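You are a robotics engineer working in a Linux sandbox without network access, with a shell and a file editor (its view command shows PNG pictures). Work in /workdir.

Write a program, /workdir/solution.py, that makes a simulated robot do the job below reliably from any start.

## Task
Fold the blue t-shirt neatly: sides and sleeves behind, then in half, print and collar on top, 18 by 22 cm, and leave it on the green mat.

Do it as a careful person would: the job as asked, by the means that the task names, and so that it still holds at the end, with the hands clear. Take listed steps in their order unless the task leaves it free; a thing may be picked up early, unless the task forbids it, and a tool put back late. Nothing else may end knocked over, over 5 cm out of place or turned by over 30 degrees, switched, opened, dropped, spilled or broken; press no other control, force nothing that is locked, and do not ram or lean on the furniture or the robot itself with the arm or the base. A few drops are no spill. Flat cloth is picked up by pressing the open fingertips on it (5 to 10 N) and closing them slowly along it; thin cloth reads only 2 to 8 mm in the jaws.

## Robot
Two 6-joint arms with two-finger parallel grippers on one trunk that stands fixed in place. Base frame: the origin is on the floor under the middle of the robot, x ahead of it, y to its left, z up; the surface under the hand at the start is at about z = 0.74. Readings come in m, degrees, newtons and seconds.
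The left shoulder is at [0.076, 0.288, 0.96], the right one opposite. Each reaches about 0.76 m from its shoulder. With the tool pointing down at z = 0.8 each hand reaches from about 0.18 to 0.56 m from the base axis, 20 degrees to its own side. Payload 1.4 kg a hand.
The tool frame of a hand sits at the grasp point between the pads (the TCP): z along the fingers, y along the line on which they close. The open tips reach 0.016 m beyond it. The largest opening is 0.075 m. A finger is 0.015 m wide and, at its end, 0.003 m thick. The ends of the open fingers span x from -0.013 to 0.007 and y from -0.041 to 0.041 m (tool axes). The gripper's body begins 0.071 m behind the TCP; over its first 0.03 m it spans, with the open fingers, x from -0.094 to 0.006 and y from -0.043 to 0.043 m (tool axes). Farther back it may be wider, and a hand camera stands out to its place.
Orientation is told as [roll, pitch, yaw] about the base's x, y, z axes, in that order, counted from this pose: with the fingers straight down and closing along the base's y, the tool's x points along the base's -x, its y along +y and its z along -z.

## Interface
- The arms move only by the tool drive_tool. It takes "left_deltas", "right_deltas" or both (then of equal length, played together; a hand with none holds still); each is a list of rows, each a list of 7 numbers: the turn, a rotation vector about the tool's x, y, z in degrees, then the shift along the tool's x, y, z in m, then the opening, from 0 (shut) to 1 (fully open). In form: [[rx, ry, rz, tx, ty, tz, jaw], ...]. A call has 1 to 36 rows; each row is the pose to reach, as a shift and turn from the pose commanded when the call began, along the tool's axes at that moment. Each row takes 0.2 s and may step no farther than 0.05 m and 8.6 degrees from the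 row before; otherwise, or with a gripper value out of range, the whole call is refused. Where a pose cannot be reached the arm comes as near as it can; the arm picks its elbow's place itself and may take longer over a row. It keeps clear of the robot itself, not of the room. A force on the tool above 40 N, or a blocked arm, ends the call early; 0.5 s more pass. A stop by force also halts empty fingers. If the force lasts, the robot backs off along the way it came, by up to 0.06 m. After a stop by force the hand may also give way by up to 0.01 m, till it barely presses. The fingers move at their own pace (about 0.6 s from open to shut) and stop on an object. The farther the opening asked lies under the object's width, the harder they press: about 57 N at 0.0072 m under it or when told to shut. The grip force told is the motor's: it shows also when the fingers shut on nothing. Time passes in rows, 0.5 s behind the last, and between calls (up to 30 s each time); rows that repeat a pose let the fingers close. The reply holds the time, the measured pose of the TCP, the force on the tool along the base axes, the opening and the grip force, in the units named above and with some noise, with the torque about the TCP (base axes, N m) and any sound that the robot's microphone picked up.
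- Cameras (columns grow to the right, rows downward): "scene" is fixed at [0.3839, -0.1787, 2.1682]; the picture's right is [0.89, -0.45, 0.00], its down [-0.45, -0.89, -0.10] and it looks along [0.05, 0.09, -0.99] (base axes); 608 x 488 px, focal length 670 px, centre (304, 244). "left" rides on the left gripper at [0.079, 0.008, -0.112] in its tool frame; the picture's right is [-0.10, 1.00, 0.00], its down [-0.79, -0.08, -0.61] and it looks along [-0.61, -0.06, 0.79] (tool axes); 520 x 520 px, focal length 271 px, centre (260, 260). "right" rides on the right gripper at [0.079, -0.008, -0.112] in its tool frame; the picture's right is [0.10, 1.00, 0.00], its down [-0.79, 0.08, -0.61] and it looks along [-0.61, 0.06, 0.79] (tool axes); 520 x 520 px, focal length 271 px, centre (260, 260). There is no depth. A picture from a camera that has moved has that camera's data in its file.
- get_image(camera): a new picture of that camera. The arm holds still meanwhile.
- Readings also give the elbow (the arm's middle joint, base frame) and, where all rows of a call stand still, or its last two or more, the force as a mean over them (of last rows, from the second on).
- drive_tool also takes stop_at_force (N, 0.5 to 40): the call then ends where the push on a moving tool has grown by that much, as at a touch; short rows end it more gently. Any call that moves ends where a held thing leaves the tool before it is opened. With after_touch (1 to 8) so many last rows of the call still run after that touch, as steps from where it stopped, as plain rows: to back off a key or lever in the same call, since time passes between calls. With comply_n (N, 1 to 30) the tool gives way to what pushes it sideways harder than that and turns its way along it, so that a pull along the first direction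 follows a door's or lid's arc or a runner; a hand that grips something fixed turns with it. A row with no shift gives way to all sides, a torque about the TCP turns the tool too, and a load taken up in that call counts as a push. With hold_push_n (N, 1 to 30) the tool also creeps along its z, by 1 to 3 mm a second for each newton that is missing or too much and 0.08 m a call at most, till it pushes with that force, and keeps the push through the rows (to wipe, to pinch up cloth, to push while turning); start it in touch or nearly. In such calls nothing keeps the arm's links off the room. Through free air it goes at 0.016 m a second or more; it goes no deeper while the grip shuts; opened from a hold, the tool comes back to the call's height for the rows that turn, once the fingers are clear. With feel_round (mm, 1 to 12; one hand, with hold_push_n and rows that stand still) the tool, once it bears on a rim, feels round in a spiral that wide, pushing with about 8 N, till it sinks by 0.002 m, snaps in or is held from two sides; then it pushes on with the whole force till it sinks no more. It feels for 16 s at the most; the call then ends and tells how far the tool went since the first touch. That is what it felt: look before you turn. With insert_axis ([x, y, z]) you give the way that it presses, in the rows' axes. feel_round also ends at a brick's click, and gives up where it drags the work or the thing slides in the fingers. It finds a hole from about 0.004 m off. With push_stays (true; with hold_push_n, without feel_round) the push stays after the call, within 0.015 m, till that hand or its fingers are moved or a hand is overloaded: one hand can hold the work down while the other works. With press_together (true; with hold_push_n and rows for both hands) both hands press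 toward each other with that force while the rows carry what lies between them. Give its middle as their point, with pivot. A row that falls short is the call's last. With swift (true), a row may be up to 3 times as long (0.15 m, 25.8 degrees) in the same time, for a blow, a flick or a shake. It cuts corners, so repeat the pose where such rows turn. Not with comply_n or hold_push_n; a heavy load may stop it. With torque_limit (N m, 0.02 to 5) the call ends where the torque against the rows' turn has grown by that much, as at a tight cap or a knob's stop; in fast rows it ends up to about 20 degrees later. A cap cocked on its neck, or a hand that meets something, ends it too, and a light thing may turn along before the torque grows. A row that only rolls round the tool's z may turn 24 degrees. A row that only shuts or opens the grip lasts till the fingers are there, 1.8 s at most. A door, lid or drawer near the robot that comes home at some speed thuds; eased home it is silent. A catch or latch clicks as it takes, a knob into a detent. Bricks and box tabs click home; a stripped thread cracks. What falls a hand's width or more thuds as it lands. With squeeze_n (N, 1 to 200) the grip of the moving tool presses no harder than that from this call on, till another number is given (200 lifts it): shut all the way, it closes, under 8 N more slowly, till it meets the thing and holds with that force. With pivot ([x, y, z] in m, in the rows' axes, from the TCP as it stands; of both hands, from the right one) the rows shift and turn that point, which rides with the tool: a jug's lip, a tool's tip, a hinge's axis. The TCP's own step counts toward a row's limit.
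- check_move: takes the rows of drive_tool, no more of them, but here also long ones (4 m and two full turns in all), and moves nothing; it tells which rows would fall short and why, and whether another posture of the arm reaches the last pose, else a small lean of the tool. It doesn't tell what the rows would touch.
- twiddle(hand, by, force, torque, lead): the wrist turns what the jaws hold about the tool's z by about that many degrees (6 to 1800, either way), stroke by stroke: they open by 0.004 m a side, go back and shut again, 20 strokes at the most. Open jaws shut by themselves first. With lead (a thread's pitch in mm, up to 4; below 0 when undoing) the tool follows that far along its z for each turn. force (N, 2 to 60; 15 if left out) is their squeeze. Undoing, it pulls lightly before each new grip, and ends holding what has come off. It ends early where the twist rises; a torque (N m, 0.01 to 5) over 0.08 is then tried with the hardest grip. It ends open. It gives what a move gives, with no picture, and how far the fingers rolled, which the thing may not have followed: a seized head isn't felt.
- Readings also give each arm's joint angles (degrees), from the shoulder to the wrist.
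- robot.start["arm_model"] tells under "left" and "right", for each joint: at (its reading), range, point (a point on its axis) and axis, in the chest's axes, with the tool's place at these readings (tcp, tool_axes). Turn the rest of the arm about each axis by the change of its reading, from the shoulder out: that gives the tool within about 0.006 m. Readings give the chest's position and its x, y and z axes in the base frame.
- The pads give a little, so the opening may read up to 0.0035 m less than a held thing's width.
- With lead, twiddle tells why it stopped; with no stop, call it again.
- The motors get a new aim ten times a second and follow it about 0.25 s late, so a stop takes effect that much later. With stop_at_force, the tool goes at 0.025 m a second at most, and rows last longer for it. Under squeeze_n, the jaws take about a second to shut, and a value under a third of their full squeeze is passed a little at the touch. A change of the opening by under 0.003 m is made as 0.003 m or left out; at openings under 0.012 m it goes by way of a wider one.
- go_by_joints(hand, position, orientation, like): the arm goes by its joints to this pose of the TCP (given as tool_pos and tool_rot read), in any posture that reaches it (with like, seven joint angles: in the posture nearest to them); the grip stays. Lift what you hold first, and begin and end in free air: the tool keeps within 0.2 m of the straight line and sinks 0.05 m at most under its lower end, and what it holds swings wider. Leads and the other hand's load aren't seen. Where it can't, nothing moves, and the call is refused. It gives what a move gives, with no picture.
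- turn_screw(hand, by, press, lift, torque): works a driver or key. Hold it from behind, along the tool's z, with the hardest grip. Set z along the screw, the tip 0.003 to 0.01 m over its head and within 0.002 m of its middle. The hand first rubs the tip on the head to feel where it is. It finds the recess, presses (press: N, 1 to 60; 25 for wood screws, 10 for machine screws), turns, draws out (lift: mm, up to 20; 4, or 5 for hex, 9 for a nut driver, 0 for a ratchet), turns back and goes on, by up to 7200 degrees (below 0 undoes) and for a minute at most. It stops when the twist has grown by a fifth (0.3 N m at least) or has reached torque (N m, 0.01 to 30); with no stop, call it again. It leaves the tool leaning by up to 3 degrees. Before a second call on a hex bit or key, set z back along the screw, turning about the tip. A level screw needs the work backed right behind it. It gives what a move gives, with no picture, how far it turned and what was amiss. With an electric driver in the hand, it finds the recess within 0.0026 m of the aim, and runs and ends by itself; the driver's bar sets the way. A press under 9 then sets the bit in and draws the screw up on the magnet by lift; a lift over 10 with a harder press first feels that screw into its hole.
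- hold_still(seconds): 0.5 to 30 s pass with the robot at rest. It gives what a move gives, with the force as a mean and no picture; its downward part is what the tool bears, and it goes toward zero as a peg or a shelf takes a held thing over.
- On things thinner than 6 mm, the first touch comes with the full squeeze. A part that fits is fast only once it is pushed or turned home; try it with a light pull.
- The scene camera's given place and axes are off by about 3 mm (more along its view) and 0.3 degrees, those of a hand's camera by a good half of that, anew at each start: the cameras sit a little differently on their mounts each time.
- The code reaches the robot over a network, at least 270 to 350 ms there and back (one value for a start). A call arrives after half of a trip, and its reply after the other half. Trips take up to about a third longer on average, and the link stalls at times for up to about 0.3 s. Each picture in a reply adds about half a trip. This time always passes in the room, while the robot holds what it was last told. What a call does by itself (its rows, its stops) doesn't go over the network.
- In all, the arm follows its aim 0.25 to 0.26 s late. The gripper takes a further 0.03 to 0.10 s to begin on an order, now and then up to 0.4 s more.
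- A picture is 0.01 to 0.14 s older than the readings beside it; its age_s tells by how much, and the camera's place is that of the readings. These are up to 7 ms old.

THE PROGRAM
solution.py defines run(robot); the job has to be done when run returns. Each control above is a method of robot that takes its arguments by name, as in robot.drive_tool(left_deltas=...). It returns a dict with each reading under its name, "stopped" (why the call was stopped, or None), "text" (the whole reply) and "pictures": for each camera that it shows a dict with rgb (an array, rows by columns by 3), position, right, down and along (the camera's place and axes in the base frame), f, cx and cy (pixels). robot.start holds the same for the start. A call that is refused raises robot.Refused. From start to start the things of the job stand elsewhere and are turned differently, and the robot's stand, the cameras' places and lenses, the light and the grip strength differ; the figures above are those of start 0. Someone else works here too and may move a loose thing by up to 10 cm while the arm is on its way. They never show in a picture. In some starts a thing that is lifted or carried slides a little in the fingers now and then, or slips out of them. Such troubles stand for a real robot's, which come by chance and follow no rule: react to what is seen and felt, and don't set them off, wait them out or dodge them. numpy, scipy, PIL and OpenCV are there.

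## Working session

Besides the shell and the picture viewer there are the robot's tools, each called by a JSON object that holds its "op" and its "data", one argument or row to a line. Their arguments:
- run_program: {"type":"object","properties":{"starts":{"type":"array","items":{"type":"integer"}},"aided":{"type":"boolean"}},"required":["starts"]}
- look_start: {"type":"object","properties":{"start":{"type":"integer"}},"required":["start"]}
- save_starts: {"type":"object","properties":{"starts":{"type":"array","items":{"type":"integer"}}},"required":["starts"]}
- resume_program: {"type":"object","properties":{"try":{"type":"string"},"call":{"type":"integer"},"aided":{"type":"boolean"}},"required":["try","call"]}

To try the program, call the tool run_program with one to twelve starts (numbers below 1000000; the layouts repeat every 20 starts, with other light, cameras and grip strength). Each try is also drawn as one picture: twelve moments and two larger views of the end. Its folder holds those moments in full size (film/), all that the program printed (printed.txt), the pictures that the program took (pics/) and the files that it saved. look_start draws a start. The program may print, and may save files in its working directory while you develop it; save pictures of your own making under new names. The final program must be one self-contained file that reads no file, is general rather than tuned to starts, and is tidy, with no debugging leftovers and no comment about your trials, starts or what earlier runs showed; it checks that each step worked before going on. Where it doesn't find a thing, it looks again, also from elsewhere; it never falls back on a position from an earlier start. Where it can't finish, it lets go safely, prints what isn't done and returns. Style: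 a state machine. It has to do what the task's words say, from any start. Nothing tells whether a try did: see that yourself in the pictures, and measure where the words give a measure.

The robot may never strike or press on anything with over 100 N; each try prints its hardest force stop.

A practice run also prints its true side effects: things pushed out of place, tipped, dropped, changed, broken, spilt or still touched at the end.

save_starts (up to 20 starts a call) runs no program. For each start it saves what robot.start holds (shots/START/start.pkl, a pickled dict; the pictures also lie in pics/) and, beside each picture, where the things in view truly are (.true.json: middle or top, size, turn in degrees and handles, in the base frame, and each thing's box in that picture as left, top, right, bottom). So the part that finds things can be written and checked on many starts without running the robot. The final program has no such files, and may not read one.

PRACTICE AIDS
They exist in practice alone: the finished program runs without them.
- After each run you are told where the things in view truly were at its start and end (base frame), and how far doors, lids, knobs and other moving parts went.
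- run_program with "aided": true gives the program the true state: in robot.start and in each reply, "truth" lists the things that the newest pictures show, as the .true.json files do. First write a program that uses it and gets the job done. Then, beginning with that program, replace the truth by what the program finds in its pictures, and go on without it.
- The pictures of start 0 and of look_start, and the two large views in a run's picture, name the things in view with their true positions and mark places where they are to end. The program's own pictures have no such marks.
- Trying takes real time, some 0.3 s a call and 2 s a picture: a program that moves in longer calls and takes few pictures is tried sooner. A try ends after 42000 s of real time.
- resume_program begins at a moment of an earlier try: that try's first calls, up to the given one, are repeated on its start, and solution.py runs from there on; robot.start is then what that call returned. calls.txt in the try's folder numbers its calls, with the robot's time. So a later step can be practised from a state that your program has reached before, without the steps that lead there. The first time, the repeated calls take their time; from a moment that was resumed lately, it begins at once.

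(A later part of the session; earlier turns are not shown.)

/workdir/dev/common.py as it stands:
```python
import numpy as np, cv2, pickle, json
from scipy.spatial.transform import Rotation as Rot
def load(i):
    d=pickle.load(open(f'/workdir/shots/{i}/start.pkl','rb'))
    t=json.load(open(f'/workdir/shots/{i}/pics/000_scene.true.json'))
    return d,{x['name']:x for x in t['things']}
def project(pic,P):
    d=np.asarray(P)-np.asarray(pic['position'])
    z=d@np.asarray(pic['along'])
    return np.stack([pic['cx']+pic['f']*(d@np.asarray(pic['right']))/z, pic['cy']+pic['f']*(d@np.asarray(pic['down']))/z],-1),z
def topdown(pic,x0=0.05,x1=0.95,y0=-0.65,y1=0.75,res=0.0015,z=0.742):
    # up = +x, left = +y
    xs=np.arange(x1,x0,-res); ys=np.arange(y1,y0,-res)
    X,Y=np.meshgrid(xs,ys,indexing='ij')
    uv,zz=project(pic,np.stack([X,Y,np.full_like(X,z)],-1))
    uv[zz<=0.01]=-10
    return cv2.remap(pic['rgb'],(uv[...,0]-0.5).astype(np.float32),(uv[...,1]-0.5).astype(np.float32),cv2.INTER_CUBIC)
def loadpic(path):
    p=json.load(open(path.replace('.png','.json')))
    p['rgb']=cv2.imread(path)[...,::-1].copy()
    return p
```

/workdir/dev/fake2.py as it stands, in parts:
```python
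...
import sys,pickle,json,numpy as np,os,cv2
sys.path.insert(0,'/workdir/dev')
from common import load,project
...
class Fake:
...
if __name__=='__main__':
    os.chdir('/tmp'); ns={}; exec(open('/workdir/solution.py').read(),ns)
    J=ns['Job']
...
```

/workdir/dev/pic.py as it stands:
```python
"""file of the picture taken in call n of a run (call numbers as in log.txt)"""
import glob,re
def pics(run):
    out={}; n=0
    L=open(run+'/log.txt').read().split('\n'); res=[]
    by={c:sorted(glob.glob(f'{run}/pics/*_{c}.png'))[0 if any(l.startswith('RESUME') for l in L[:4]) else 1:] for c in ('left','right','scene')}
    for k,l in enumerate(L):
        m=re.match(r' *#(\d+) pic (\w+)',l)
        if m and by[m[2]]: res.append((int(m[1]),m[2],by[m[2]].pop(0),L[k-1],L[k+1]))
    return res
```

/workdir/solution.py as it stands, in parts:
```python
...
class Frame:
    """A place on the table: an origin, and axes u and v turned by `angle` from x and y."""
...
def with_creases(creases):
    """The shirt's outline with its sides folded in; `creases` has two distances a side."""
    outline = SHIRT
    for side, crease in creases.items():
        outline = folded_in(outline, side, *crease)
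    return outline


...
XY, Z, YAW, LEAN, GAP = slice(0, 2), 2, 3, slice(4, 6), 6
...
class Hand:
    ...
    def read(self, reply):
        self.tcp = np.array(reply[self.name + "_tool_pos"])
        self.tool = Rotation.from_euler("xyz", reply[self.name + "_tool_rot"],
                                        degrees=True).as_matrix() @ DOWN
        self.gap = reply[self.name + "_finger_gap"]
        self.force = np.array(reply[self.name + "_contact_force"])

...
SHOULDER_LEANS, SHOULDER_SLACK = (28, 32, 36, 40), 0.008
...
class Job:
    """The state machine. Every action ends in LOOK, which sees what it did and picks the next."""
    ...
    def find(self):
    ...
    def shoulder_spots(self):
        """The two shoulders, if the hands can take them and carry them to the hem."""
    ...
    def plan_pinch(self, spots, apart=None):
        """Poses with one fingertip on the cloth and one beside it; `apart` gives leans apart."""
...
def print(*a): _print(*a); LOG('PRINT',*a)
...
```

View /tmp/s.png

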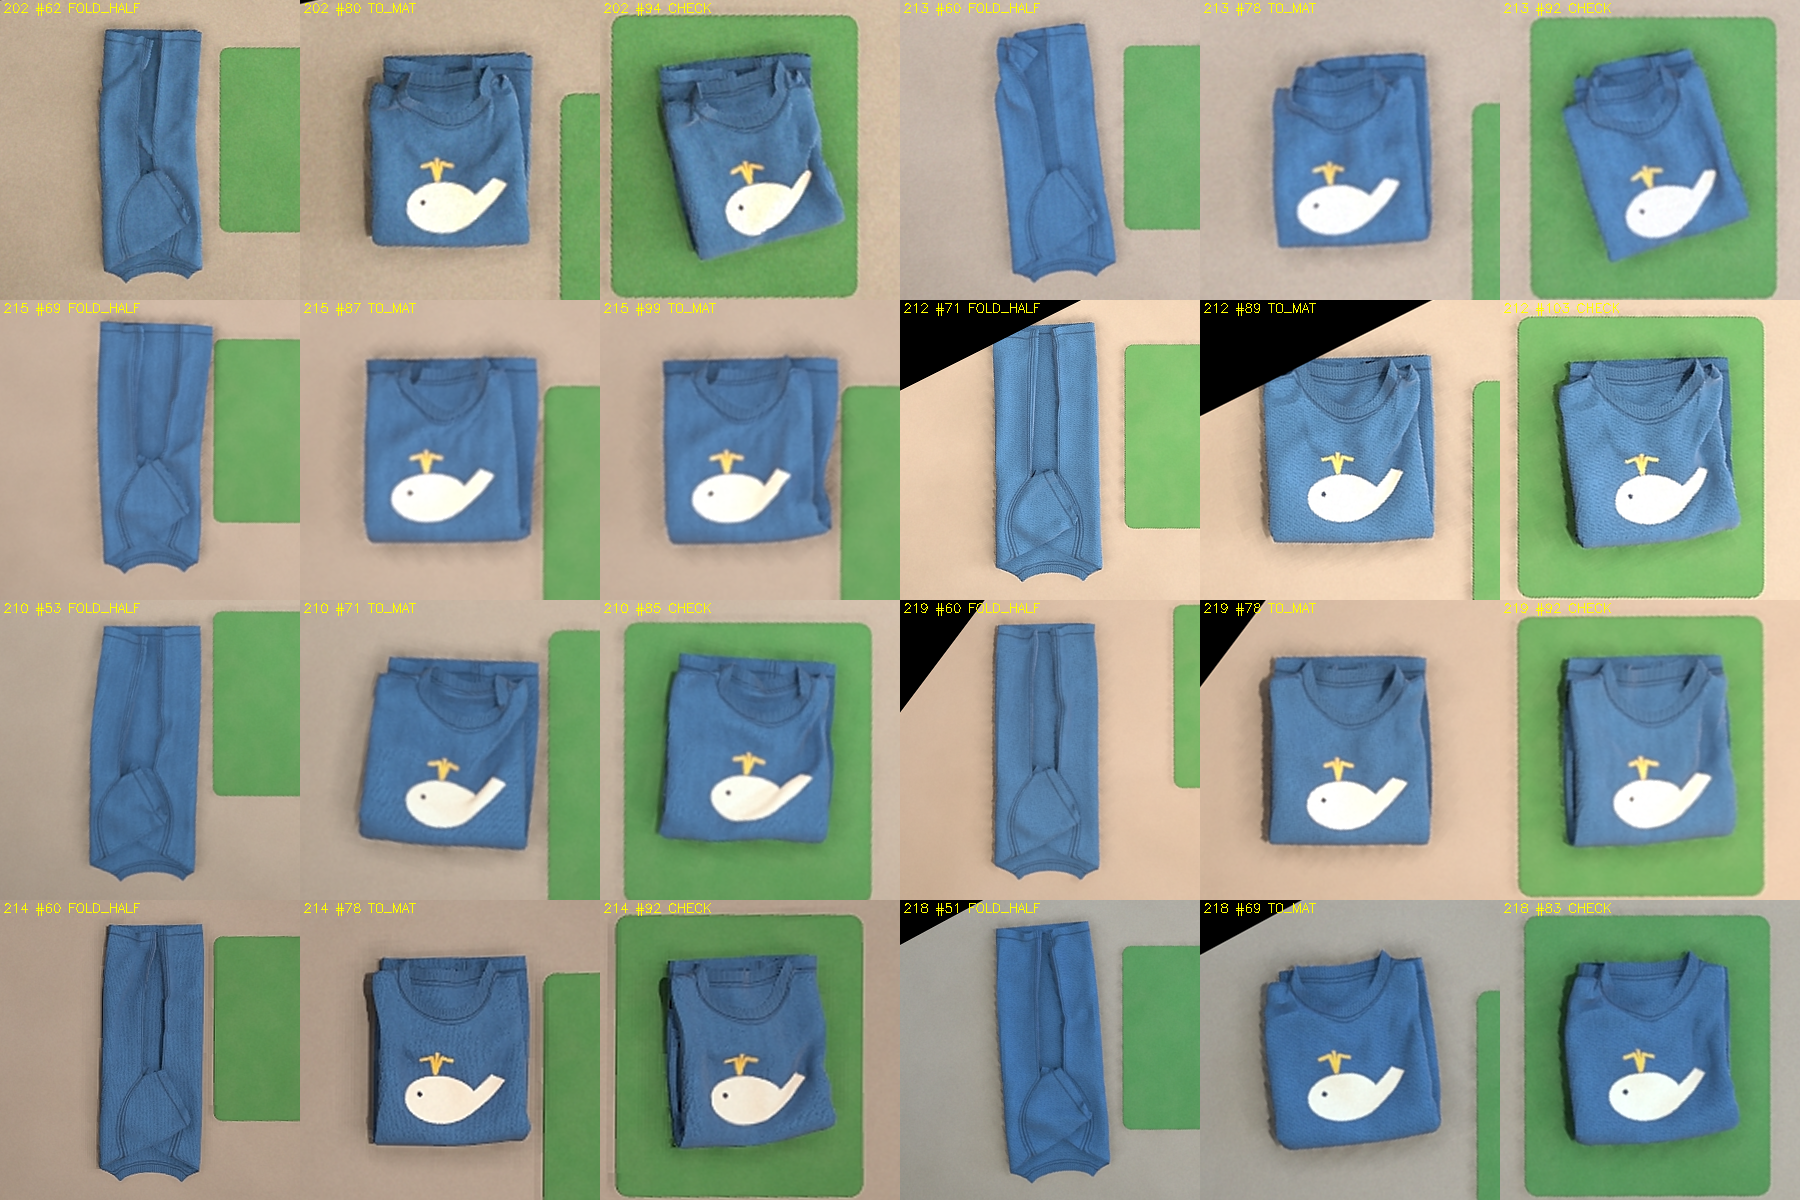

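```bash
cd /workdir && for r in runs/019*; do echo "== ${r##*start} $(grep -m1 -- '-> FOLD_HALF' $r/log.txt | cut -d' ' -f2,3) $(grep '^cal' $r/log.txt | cut -d' ' -f3 | tr '\n' ' ')"; awk '/-> FOLD_HALF/{p=1} /-> TO_MAT/{p=0} p' $r/log.txt | grep -E 'seen|RELEASE|TOOK' | tail -5 | cut -c1-200; done
```

```text
== 202 [0.701,0.071] 91.7 [-1.519,0.328,0.343] [-3.797,-0.569,5.04] 
  TOOK left want 0.033 depth 0.03118 gap 0.0044 at [0.054,0.403] edge [0.069,0.429] pose [0.298,0.107,0.741,-98.296,0.413,-28.356,0.]
  TOOK right want 0.033 depth 0.02808 gap 0.0028 at [-0.05,0.405] edge [-0.066,0.431] pose [0.312,-0.008,0.741,101.704,-1.274,28.331,0.]
  seen left [-0.005,-0.003]
  seen right [-0.016,-0.022]
  RELEASE [0.638,0.126,0.777,-98.719,13.098,-31.959,0.004] [0.664,-0.004,0.78,102.274,24.384,41.07,0.003] [0.641,0.134,0.775] [0.672,-0.003,0.775]
== 205 [0.681,0.014] 83.02 [-1.504,-2.134,0.66] [3.785,1.75,1.287] 
  TOOK left want 0.033 depth 0.03218 gap 0.0029 at [0.059,0.403] edge [0.072,0.431] pose [0.281,0.117,0.741,-106.984,-3.875,-28.093,0.]
  TOOK right want 0.033 depth 0.03501 gap 0.0047 at [-0.055,0.406] edge [-0.07,0.432] pose [0.259,0.026,0.741,93.016,3.02,28.198,0.]
  seen left [-0.002,0.]
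  seen right [0.011,-0.016]
  RELEASE [0.621,0.095,0.78,-107.36,8.983,-32.672,0.003] [0.62,-0.03,0.783,93.469,9.434,31.138,0.005] [0.624,0.096,0.775] [0.623,-0.028,0.775]
== 208 [0.693,0.076] 96.33 [-5.229,2.148,-2.981] [0.545,-0.066,-3.299] 
  TOOK left want 0.033 depth 0.0332 gap 0.0034 at [0.058,0.395] edge [0.072,0.426] pose [0.299,0.101,0.741,-93.671,2.698,-28.231,0.]
  TOOK right want 0.033 depth 0.03246 gap 0.0034 at [-0.046,0.404] edge [-0.064,0.431] pose [0.282,-0.015,0.741,106.329,-3.554,28.136,0.]
  seen left [0.,0.003]
  seen right [-0.002,-0.001]
  RELEASE [0.612,0.135,0.782,-93.454,10.804,-30.472,0.003] [0.632,0.011,0.781,106.608,14.183,38.222,0.003] [0.613,0.139,0.775] [0.63,-0.,0.775]
== 210 [0.693,0.04] 89.36 [2.811,-0.521,-2.07] [-1.108,1.514,1.836] 
  TOOK left want 0.033 depth 0.0344 gap 0.0036 at [0.073,0.395] edge [0.086,0.424] pose [0.297,0.104,0.741,-100.637,-0.746,-28.349,0.]
  TOOK right want 0.033 depth 0.03587 gap 0.0036 at [-0.04,0.399] edge [-0.06,0.432] pose [0.293,0.007,0.741,99.363,-0.115,28.359,0.]
  seen left [-0.011,-0.018]
  seen right [-0.004,0.005]
  RELEASE [0.638,0.11,0.779,-101.068,7.203,-31.355,0.004] [0.62,-0.019,0.777,99.482,10.812,34.442,0.004] [0.641,0.112,0.775] [0.62,-0.028,0.775]
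== 212 [0.696,0.022] 91.3 [1.918,-1.573,-0.338] [-3.954,1.313,-1.012] 
  TOOK left want 0.033 depth 0.03153 gap 0.0032 at [0.065,0.397] edge [0.079,0.424] pose [0.292,0.07,0.741,-98.702,0.212,-28.359,0.]
  TOOK right want 0.033 depth 0.03357 gap 0.0056 at [-0.05,0.401] edge [-0.067,0.43] pose [0.293,-0.05,0.741,101.298,-1.073,28.339,0.]
  seen left [-0.004,0.003]
  seen right [-0.014,0.008]
  RELEASE [0.627,0.097,0.785,-99.02,8.184,-31.441,0.003] [0.621,-0.047,0.783,101.552,15.838,36.448,0.004] [0.626,0.102,0.775] [0.628,-0.04,0.775]
== 213 [0.693,0.086] 94.9 [-3.124,1.86,-1.319] [-0.33,-1.138,-0.456] 
  TOOK left want 0.033 depth 0.02985 gap 0.0025 at [0.051,0.4] edge [0.066,0.428] pose [0.297,0.102,0.741,-95.103,1.992,-28.289,0.]
  TOOK right want 0.033 depth 0.02814 gap 0.003 at [-0.064,0.4] edge [-0.078,0.426] pose [0.3,-0.015,0.741,104.897,-2.849,28.216,0.]
  seen left [-0.021,-0.017]
  seen right [-0.008,-0.009]
  RELEASE [0.645,0.14,0.776,-94.954,15.535,-32.056,0.002] [0.644,0.016,0.779,104.96,20.755,40.702,0.003] [0.646,0.133,0.775] [0.661,0.006,0.775]
== 214 [0.682,0.047] 89.86 [0.828,-2.212,3.874] [0.723,1.134,1.815] 
  TOOK left want 0.033 depth 0.0319 gap 0.0022 at [0.056,0.402] edge [0.07,0.428] pose [0.267,0.101,0.741,-100.135,-0.498,-28.355,0.]
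  TOOK right want 0.033 depth 0.02989 gap 0.0026 at [-0.052,0.404] edge [-0.07,0.432] pose [0.284,0.003,0.741,99.865,-0.363,28.357,0.]
  seen left [-0.,0.008]
  seen right [0.006,-0.011]
  RELEASE [0.606,0.113,0.781,-100.242,5.792,-30.575,0.002] [0.628,-0.015,0.781,100.509,13.677,35.729,0.003] [0.609,0.12,0.775] [0.634,-0.01,0.775]
== 215 [0.682,0.044] 89.43 [-0.023,-0.689,0.583] [4.871,-0.701,1.001] 
  TOOK left want 0.033 depth 0.03098 gap 0.0031 at [0.049,0.39] edge [0.063,0.417] pose [0.292,0.092,0.741,-100.572,-0.714,-28.35,0.]
  TOOK right want 0.033 depth 0.03199 gap 0.0043 at [-0.054,0.388] edge [-0.068,0.415] pose [0.29,0.021,0.741,99.428,-0.147,28.359,0.]
  seen left [0.004,-0.006]
  seen right [0.01,-0.038]
  RELEASE [0.624,0.112,0.781,-100.585,8.584,-31.952,0.003] [0.655,-0.007,0.783,100.313,14.837,36.492,0.004] [0.627,0.117,0.775] [0.657,-0.002,0.775]
== 216 [0.686,0.005] 92 [-1.66,-0.491,0.296] [-2.687,0.689,1.259] 
  TOOK left want 0.033 depth 0.03395 gap 0.003 at [0.055,0.395] edge [0.073,0.425] pose [0.283,0.052,0.741,-97.999,0.56,-28.354,0.]
  TOOK right want 0.033 depth 0.03274 gap 0.0038 at [-0.052,0.399] edge [-0.067,0.427] pose [0.287,-0.064,0.741,102.001,-1.42,28.324,0.]
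  seen left [0.007,0.006]
  seen right [-0.,-0.007]
  RELEASE [0.606,0.088,0.777,-97.67,7.563,-31.159,0.003] [0.631,-0.044,0.786,102.981,15.181,36.239,0.004] [0.61,0.095,0.775] [0.636,-0.044,0.775]
== 217 [0.679,0.08] 97.42 [1.637,-0.666,5.575] [-4.031,0.669,3.186] 
  TOOK left want 0.033 depth 0.03254 gap 0.0029 at [0.063,0.395] edge [0.075,0.42] pose [0.26,0.092,0.741,-92.577,3.237,-28.174,0.]
  TOOK right want 0.033 depth 0.02948 gap 0.0025 at [-0.048,0.394] edge [-0.063,0.422] pose [0.303,-0.022,0.741,107.423,-4.09,28.063,0.]
  seen left [0.013,0.014]
  seen right [-0.002,-0.01]
  RELEASE [0.591,0.155,0.784,-92.411,3.911,-27.698,0.003] [0.63,0.018,0.778,107.705,18.219,40.342,0.003] [0.589,0.158,0.775] [0.638,0.021,0.775]
== 218 [0.7,0.084] 93.99 [-1.347,0.157,1.398] [-1.776,1.316,-1.964] 
  TOOK left want 0.033 depth 0.03258 gap 0.0031 at [0.053,0.4] edge [0.068,0.429] pose [0.291,0.106,0.741,-96.007,1.545,-28.317,0.]
  TOOK right want 0.033 depth 0.03339 gap 0.0031 at [-0.055,0.399] edge [-0.073,0.427] pose [0.302,-0.008,0.741,103.993,-2.404,28.257,0.]
  seen left [0.,0.009]
  seen right [-0.008,0.008]
  RELEASE [0.617,0.15,0.779,-96.276,8.722,-30.083,0.003] [0.628,0.012,0.784,104.275,18.335,40.203,0.003] [0.621,0.154,0.775] [0.635,0.012,0.775]
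== 219 [0.679,0.003] 90.88 [-1.294,0.437,-1.874] [-0.231,0.1,-2.112] 
  TOOK left want 0.033 depth 0.03153 gap 0.0034 at [0.063,0.391] edge [0.079,0.421] pose [0.288,0.068,0.741,-99.124,0.003,-28.359,0.]
  TOOK right want 0.033 depth 0.03224 gap 0.0029 at [-0.048,0.402] edge [-0.064,0.43] pose [0.263,-0.045,0.741,100.876,-0.864,28.346,0.]
  seen left [0.005,-0.]
  seen right [0.001,0.009]
  RELEASE [0.611,0.084,0.782,-99.29,7.499,-31.506,0.004] [0.602,-0.052,0.78,101.129,9.261,32.96,0.003] [0.613,0.089,0.775] [0.609,-0.053,0.775]
```

```bash
cd /workdir && python dev/stages.py /tmp/s.png SQUARE 6 300 1 runs/019_start213 runs/019_start215 runs/019_start202 runs/019_start212
```

```text
(no output)
```

View /tmp/s.png

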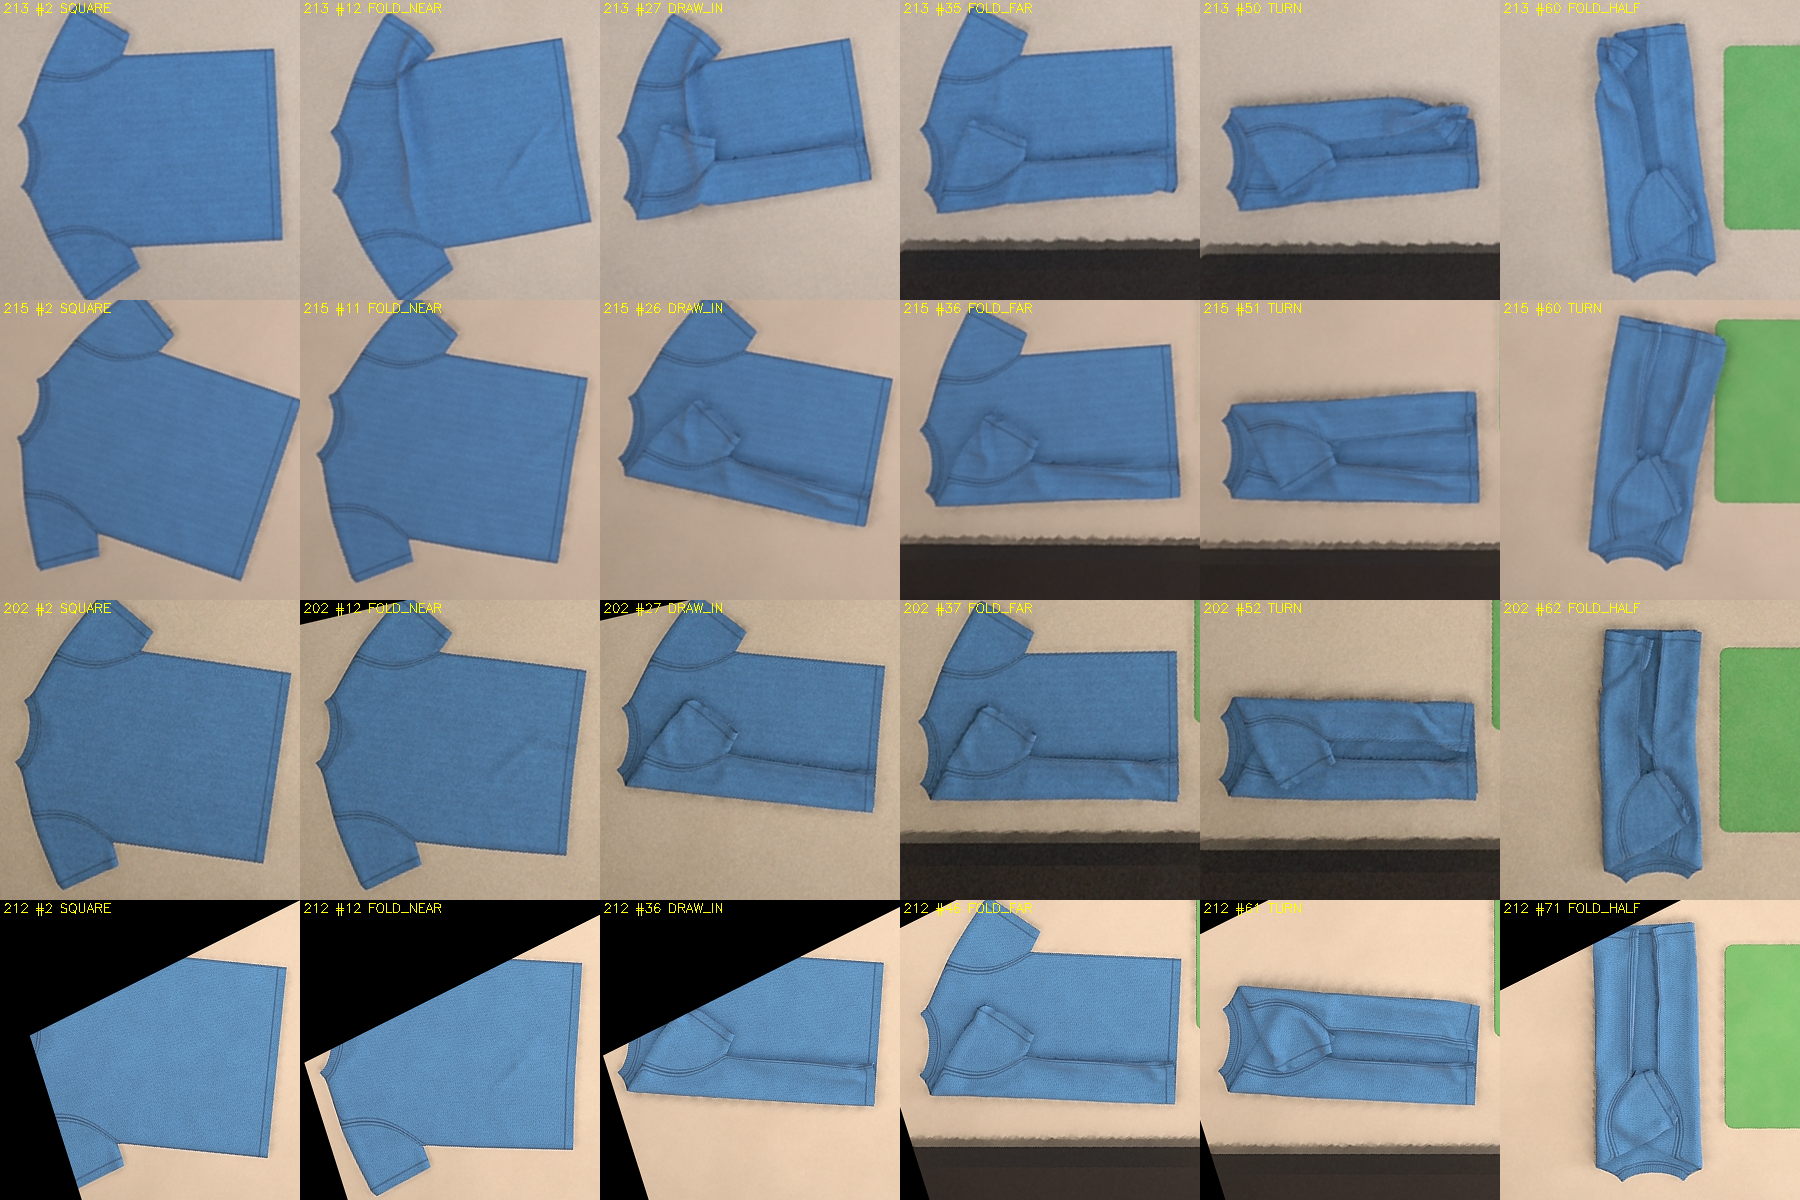

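```bash
cd /workdir && for r in runs/019_start213 runs/018_start175 runs/019_start202 runs/019_start212; do echo "== ${r##*start} $(grep '^cal' $r/log.txt | cut -d' ' -f3 | tr '\n' ' ')"; awk '/-> FOLD_FAR/{p=1} p; /-> TURN/{if(p)exit}' $r/log.txt | sed -E 's/l:\[[^ ]* F[^ ]* g[^ ]* //' | grep -v 'pic ' | grep -v 'left' | cut -c1-200; grep RELEASE $r/log.txt | sed -n 2p; done; ls runs/019_start213/film runs/019_start213/pics | head -80 | tr '\n' ' '
```

```text
== 213 [-3.124,1.86,-1.319] [-0.33,-1.138,-0.456] 
LOOK [0.319,-0.006] 3.687 near [0.077,0.095] far [0.3,0.3] in 0.9528 out 0.008746 size None mat [0.496,-0.2] -> FOLD_FAR
   #36 t=94.4 rows=23 r:[0.4841,0.0279,0.8034][-2.5,11.1,-74.6] F[-2.3,-0.1,1.5] g0.0355 
  seen right [0.004,-0.002]
   #40 t=98.6 rows=8 r:[0.4797,0.023,0.7578][-4.1,12.2,-75.5] F[-11.2,-6.4,5.0] g0.0355 
   #41 t=100.5 rows=5 r:[0.4793,0.0238,0.7577][-4.2,12.4,-75.5] F[-4.8,-3.4,7.2] g0.0354 
  pressed right [0.478,0.024,0.742,-74.56,-7.469,12.076,0.035]
  seen right [0.001,-0.001]
   #44 t=103.9 rows=7 r:[0.4738,0.0296,0.7574][-0.6,16.0,-74.8] F[7.3,1.0,7.8] g0.0022 
   #45 t=105.6 rows=4 r:[0.4735,0.0411,0.7631][-4.4,12.7,-75.5] F[-7.7,-5.7,0.8] g0.0022 
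  TOOK right want 0.023 depth 0.02747 gap 0.0022 at [0.152,0.03] edge [0.166,0.018] pose [0.473,0.031,0.741,-74.313,-6.737,11.328,0.]
   #46 t=111.8 rows=26 r:[0.3721,0.0348,0.7707][9.2,-3.8,-71.6] F[4.9,2.8,-0.3] g0.0022 
  RELEASE [0.261,0.326,0.764,-86.628,9.818,0.162,0.002] [0.376,0.032,0.755,-70.794,9.359,0.377,0.002] [0.265,0.321,0.771] [0.378,0.025,0.771]
   #47 t=113.4 rows=1 r:[0.3726,0.0341,0.7702][9.1,-3.7,-71.7] F[0.1,-0.5,0.5] g0.0301 
   #48 t=115.2 rows=4 r:[0.369,0.0307,0.8159][8.7,-4.1,-71.5] F[-2.0,-3.8,-2.9] g0.0301 
   #49 t=120.9 rows=24 r:[0.1969,-0.5169,0.962][-1.7,0.1,-45.6] F[-1.1,4.4,-3.4] g0.0391 
LOOK [0.322,-0.003] 2.692 near [0.077,0.095] far [0.088,0.083] in 0.848 out 0.004341 size None mat [0.496,-0.2] -> TURN
  RELEASE [0.261,0.326,0.764,-86.628,9.818,0.162,0.002] [0.376,0.032,0.755,-70.794,9.359,0.377,0.002] [0.265,0.321,0.771] [0.378,0.025,0.771]
== 175 [-0.173,-0.694,-0.253] [5.02,-0.355,0.382] 
LOOK [0.31,-0.025] 2.087 near [0.085,0.094] far [0.3,0.3] in 0.9885 out 0.004393 size None mat [0.501,-0.203] -> FOLD_FAR
   #26 t=68.6 rows=25 r:[0.4762,0.0047,0.8062][-2.3,-2.8,104.3] F[1.6,0.9,1.8] g0.0357 
  seen right [0.015,0.018]
   #30 t=73.0 rows=8 r:[0.4901,0.0133,0.7649][-2.8,-2.9,104.5] F[-2.3,-3.2,8.0] g0.0357 
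   #31 t=74.9 rows=5 r:[0.4885,0.0151,0.7645][-2.6,-3.0,104.5] F[-1.3,-0.3,8.2] g0.0357 
  pressed right [0.487,0.018,0.748,103.993,-2.309,0.605,0.036]
  seen right [0.005,0.005]
   #34 t=78.4 rows=7 r:[0.471,0.011,0.7636][-3.3,-3.0,104.7] F[3.3,5.6,9.6] g0.0034 
   #35 t=80.0 rows=3 r:[0.4826,0.0126,0.7688][-1.9,-2.5,104.8] F[-8.8,-8.8,2.1] g0.0023 
  TOOK right want 0.023 depth 0.0248 gap 0.0023 at [0.146,0.014] edge [0.166,0.018] pose [0.47,0.014,0.741,104.087,-3.498,-0.127,0.]
   #36 t=86.0 rows=25 r:[0.3622,0.0112,0.7749][-12.9,-0.6,104.4] F[4.3,3.6,-1.5] g0.0023 
  RELEASE [0.26,0.308,0.763,92.232,9.78,0.746,0.002] [0.364,0.014,0.756,104.319,9.046,0.025,0.002] [0.262,0.307,0.771] [0.358,0.01,0.771]
   #37 t=87.2 rows=1 r:[0.3618,0.0114,0.7744][-13.1,-0.5,104.5] F[3.1,3.8,0.0] g0.0304 
   #38 t=88.9 rows=4 r:[0.3584,0.0073,0.8213][-12.6,-0.3,104.3] F[0.5,-0.9,-2.8] g0.0304 
   #39 t=95.0 rows=26 r:[0.2016,-0.5223,0.9637][-1.6,-4.7,-44.6] F[-0.7,3.5,-2.2] g0.0391 
LOOK [0.312,-0.028] 0.3648 near [0.085,0.094] far [0.103,0.077] in 0.9519 out 0.002628 size None mat [0.501,-0.203] -> TURN
  RELEASE [0.26,0.308,0.763,92.232,9.78,0.746,0.002] [0.364,0.014,0.756,104.319,9.046,0.025,0.002] [0.262,0.307,0.771] [0.358,0.01,0.771]
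== 202 [-1.519,0.328,0.343] [-3.797,-0.569,5.04] 
LOOK [0.296,-0.026] 0.9586 near [0.089,0.083] far [0.3,0.3] in 1 out 0.003982 size None mat [0.498,-0.196] -> FOLD_FAR
   #38 t=95.4 rows=19 r:[0.4602,-0.0055,0.8067][-5.8,-0.7,-71.6] F[-2.6,-2.2,0.7] g0.0361 
  seen right [-0.,-0.012]
   #42 t=99.3 rows=8 r:[0.456,-0.0132,0.7573][-6.9,-0.4,-72.4] F[-1.0,-0.2,4.4] g0.0363 
   #43 t=101.2 rows=5 r:[0.456,-0.0131,0.757][-6.9,-0.1,-72.4] F[-0.5,-0.8,6.9] g0.0361 
  pressed right [0.455,-0.014,0.74,-77.424,-3.456,0.094,0.036]
  seen right [0.002,0.002]
   #46 t=104.4 rows=7 r:[0.4489,-0.0107,0.7553][-3.8,2.2,-72.2] F[6.4,2.4,10.1] g0.0023 
   #47 t=105.8 rows=3 r:[0.4476,-0.0125,0.7604][-7.7,1.0,-72.4] F[-6.4,-4.2,0.1] g0.0023 
  TOOK right want 0.023 depth 0.02585 gap 0.0023 at [0.154,0.024] edge [0.166,0.018] pose [0.449,-0.012,0.741,-77.041,-3.5,-0.059,0.]
   #48 t=111.3 rows=23 r:[0.3273,-0.0114,0.7774][5.6,-5.0,-70.1] F[2.6,1.9,-1.1] g0.0023 
  RELEASE [0.272,0.297,0.762,91.292,9.838,0.606,0.002] [0.33,-0.016,0.762,-75.113,9.418,0.155,0.002] [0.27,0.298,0.771] [0.334,-0.013,0.771]
   #49 t=112.5 rows=1 r:[0.3278,-0.0113,0.7774][5.8,-5.3,-70.1] F[2.2,1.9,-1.2] g0.0301 
   #50 t=114.1 rows=4 r:[0.3251,-0.0145,0.821][5.3,-5.5,-70.1] F[-0.1,-0.6,-3.2] g0.0301 
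   #51 t=117.7 rows=14 r:[0.1964,-0.5308,0.969][-0.1,3.5,-40.2] F[0.3,1.9,0.1] g0.0403 
LOOK [0.307,-0.03] 0.7493 near [0.089,0.083] far [0.078,0.092] in 0.991 out 0.002069 size None mat [0.498,-0.196] -> TURN
  RELEASE [0.272,0.297,0.762,91.292,9.838,0.606,0.002] [0.33,-0.016,0.762,-75.113,9.418,0.155,0.002] [0.27,0.298,0.771] [0.334,-0.013,0.771]
== 212 [1.918,-1.573,-0.338] [-3.954,1.313,-1.012] 
LOOK [0.296,-0.079] -2.518 near [0.084,0.086] far [0.3,0.3] in 1 out 0.00278 size None mat [0.5,-0.253] -> FOLD_FAR
   #47 t=105.8 rows=23 r:[0.4606,-0.0732,0.8031][6.3,1.1,86.1] F[-3.7,-1.7,1.9] g0.0372 
  seen right [0.001,-0.007]
   #51 t=109.6 rows=7 r:[0.4611,-0.0741,0.7573][7.6,1.5,86.4] F[-3.0,-1.5,4.5] g0.0372 
   #52 t=111.4 rows=5 r:[0.4609,-0.0736,0.757][7.6,1.4,86.5] F[3.4,2.9,6.8] g0.0372 
  pressed right [0.46,-0.071,0.739,87.613,-3.647,0.129,0.037]
  seen right [0.001,-0.002]
   #55 t=114.7 rows=7 r:[0.4536,-0.0738,0.7562][5.2,0.3,86.8] F[5.4,3.8,9.4] g0.0024 
   #56 t=116.1 rows=3 r:[0.4545,-0.075,0.7613][7.9,2.1,86.6] F[-7.3,-3.6,1.2] g0.002 
  TOOK right want 0.023 depth 0.02366 gap 0.002 at [0.155,0.022] edge [0.166,0.018] pose [0.453,-0.071,0.741,87.482,-3.497,0.154,0.]
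   #57 t=121.7 rows=23 r:[0.3374,-0.0703,0.7752][-5.5,2.1,86.9] F[-0.6,-1.4,0.3] g0.002 
  RELEASE [0.296,0.254,0.763,87.479,10.289,-0.39,0.002] [0.34,-0.067,0.76,87.8,9.025,-0.397,0.002] [0.294,0.255,0.771] [0.342,-0.066,0.771]
   #58 t=123.0 rows=1 r:[0.3375,-0.0703,0.7754][-5.7,2.2,86.8] F[1.4,0.6,-1.4] g0.03 
   #59 t=124.6 rows=4 r:[0.3356,-0.0725,0.8197][-5.5,2.3,86.9] F[-1.4,-1.7,-1.9] g0.03 
   #60 t=130.2 rows=24 r:[0.1972,-0.5259,0.9673][1.8,3.2,-46.2] F[-0.1,3.0,-1.8] g0.0392 
LOOK [0.305,-0.082] -3.398 near [0.084,0.086] far [0.093,0.099] in 1 out 0.001773 size None mat [0.5,-0.253] -> TURN
  RELEASE [0.524,0.357,0.772,-92.168,-9.654,0.008,0.002] [0.443,0.024,0.764,87.76,0.546,8.544,0.002] [0.524,0.357,0.771] [0.444,0.024,0.771]
runs/019_start213/film: 00_0s.png 01_11s.png 02_30s.png 03_43s.png 04_70s.png 05_88s.png 06_100s.png 07_121s.png 08_150s.png 09_168s.png 10_194s.png 11_219s.png  runs/019_start213/pics: 000_left.json 000_left.png 000_right.json 000_right.png 000_scene.json 000_scene.png 002_scene.json 002_scene.png 005_scene.json 005_scene.png 016_scene.json 016_scene.png 019_scene.json 019_scene.png 020_left.json 020_left.png 021_right.json 021_right.png 025_left.json 025_left.png 026_right.json 026_right.png 035_scene.json 035_scene.png 038_scene.json 038_scene.png 046_scene.json 046_scene.png 049_scene.json 049_scene.png 050_left.json 050_left.png 051_right.json 051_right.png 055_left.json 055_left.png 056_right.json 056_right.png 065_scene.json 065_scene.png 068_scene.json 068_scene.png 078_scene.json 078_scene.png 080_scene.json 080_scene.png 081_left.json 081_left.png 082_right.json 082_right.png 085_left.json 085_left.png 086_right.json 086_right.png 091_left.json 091_left.png 092_right.json 092_right.png 099_scene.json 099_scene.png 101_scene.json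 101_scene.png 102_right.json 102_right.png 105_right.json 
```

```bash
cd /workdir && python dev/stages.py /tmp/s.png TURN 1 300 6 runs/019* runs/018_start1{62,63,65,66,70,73,74,75,77,79,85} runs/017_start14{0,1,2,4,8} runs/017_start15{1,3}
```

```text
(no output)
```

View /tmp/s.png

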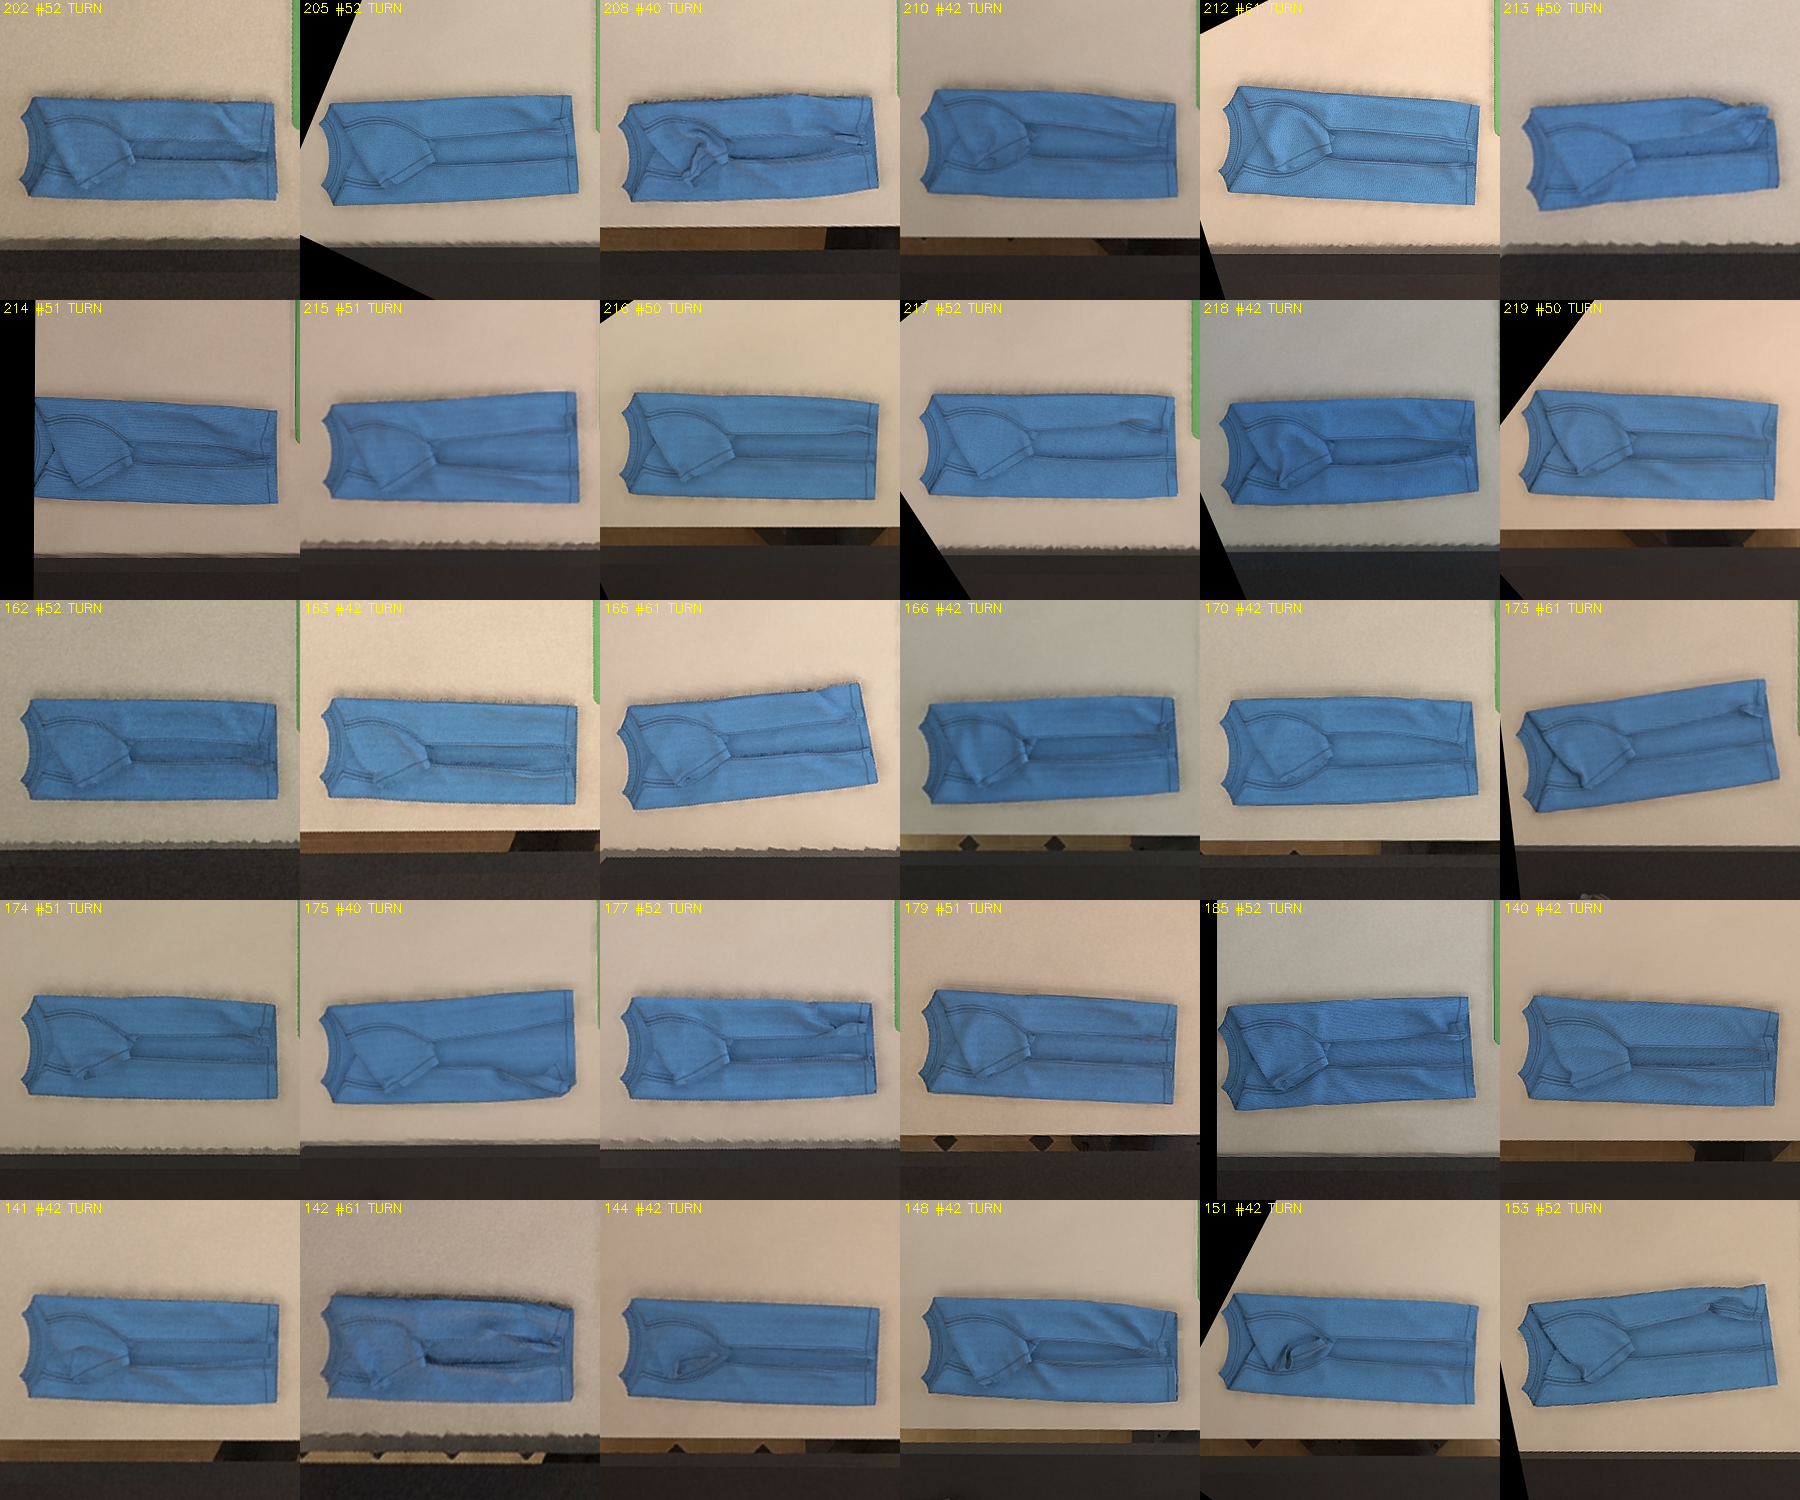

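```bash
cd /workdir && cat > /tmp/dbg.py <<'E'
import sys,os,numpy as np
sys.path.insert(0,'/workdir/dev')
from common import load
from fake2 import Fake
os.chdir('/tmp'); ns={}; exec(open('/workdir/solution.py').read(),ns); globals().update({k:v for k,v in ns.items() if k[0]!='_' and k!='print'})
ns['LOG']=lambda *a:None
for i in (2,5):
  f=Fake(i); j=Job(f); j.find()
  for o,a in (((0.683,0.0),90),((0.69,0.05),90),((0.67,0.05),90),((0.70,0.085),97),((0.68,0.014),82),((0.66,0.0),90),((0.72,0.06),90)):
    out=[]
    for hw in (0.09,0.085,0.08,0.075,0.07,0.065,0.06):
        j.shirt=Frame(o,a); ol=with_creases({-1:(hw,hw),1:(hw,hw)})
        j.silhouette=np.vstack([np.linspace(p,q,30) for p,q in zip(ol,np.roll(ol,-1,0))])
        sp=j.shoulder_spots()
        if sp:
            pl=j.plan_pinch(sp,SHOULDER_LEANS); out.append('/'.join(f"{np.hypot(*p[LEAN]):.0f}" for p in pl.values()))
        else: out.append('  -  ')
    print(i,o,a,out)
E
python /tmp/dbg.py
```

```text
2 (0.683, 0.0) 90 ['28/28', '28/28', '28/28', '28/32', '28/32', '28/36', '28/40']
2 (0.69, 0.05) 90 ['28/28', '28/28', '28/28', '28/28', '28/32', '28/36', '28/40']
2 (0.67, 0.05) 90 ['28/28', '28/32', '28/32', '28/32', '28/32', '28/36', '28/40']
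2 (0.7, 0.085) 97 ['28/28', '28/28', '28/28', '28/28', '28/32', '28/36', '  -  ']
2 (0.68, 0.014) 82 ['28/28', '28/28', '28/28', '28/28', '28/32', '28/36', '28/40']
2 (0.66, 0.0) 90 ['  -  ', '  -  ', '  -  ', '  -  ', '  -  ', '  -  ', '  -  ']
2 (0.72, 0.06) 90 ['28/28', '28/28', '28/28', '28/28', '28/32', '28/36', '  -  ']
5 (0.683, 0.0) 90 ['28/28', '28/28', '28/28', '28/28', '28/32', '28/36', '28/40']
5 (0.69, 0.05) 90 ['28/28', '28/28', '28/28', '28/28', '28/32', '28/36', '28/40']
5 (0.67, 0.05) 90 ['28/28', '28/36', '28/36', '28/36', '28/32', '28/36', '28/40']
5 (0.7, 0.085) 97 ['28/28', '28/28', '28/28', '28/28', '28/32', '28/36', '28/40']
5 (0.68, 0.014) 82 ['28/28', '28/28', '28/28', '28/28', '28/32', '28/36', '28/40']
5 (0.66, 0.0) 90 ['  -  ', '  -  ', '  -  ', '  -  ', '  -  ', '  -  ', '  -  ']
5 (0.72, 0.06) 90 ['28/28', '28/28', '28/28', '28/28', '28/32', '28/36', '28/40']
```

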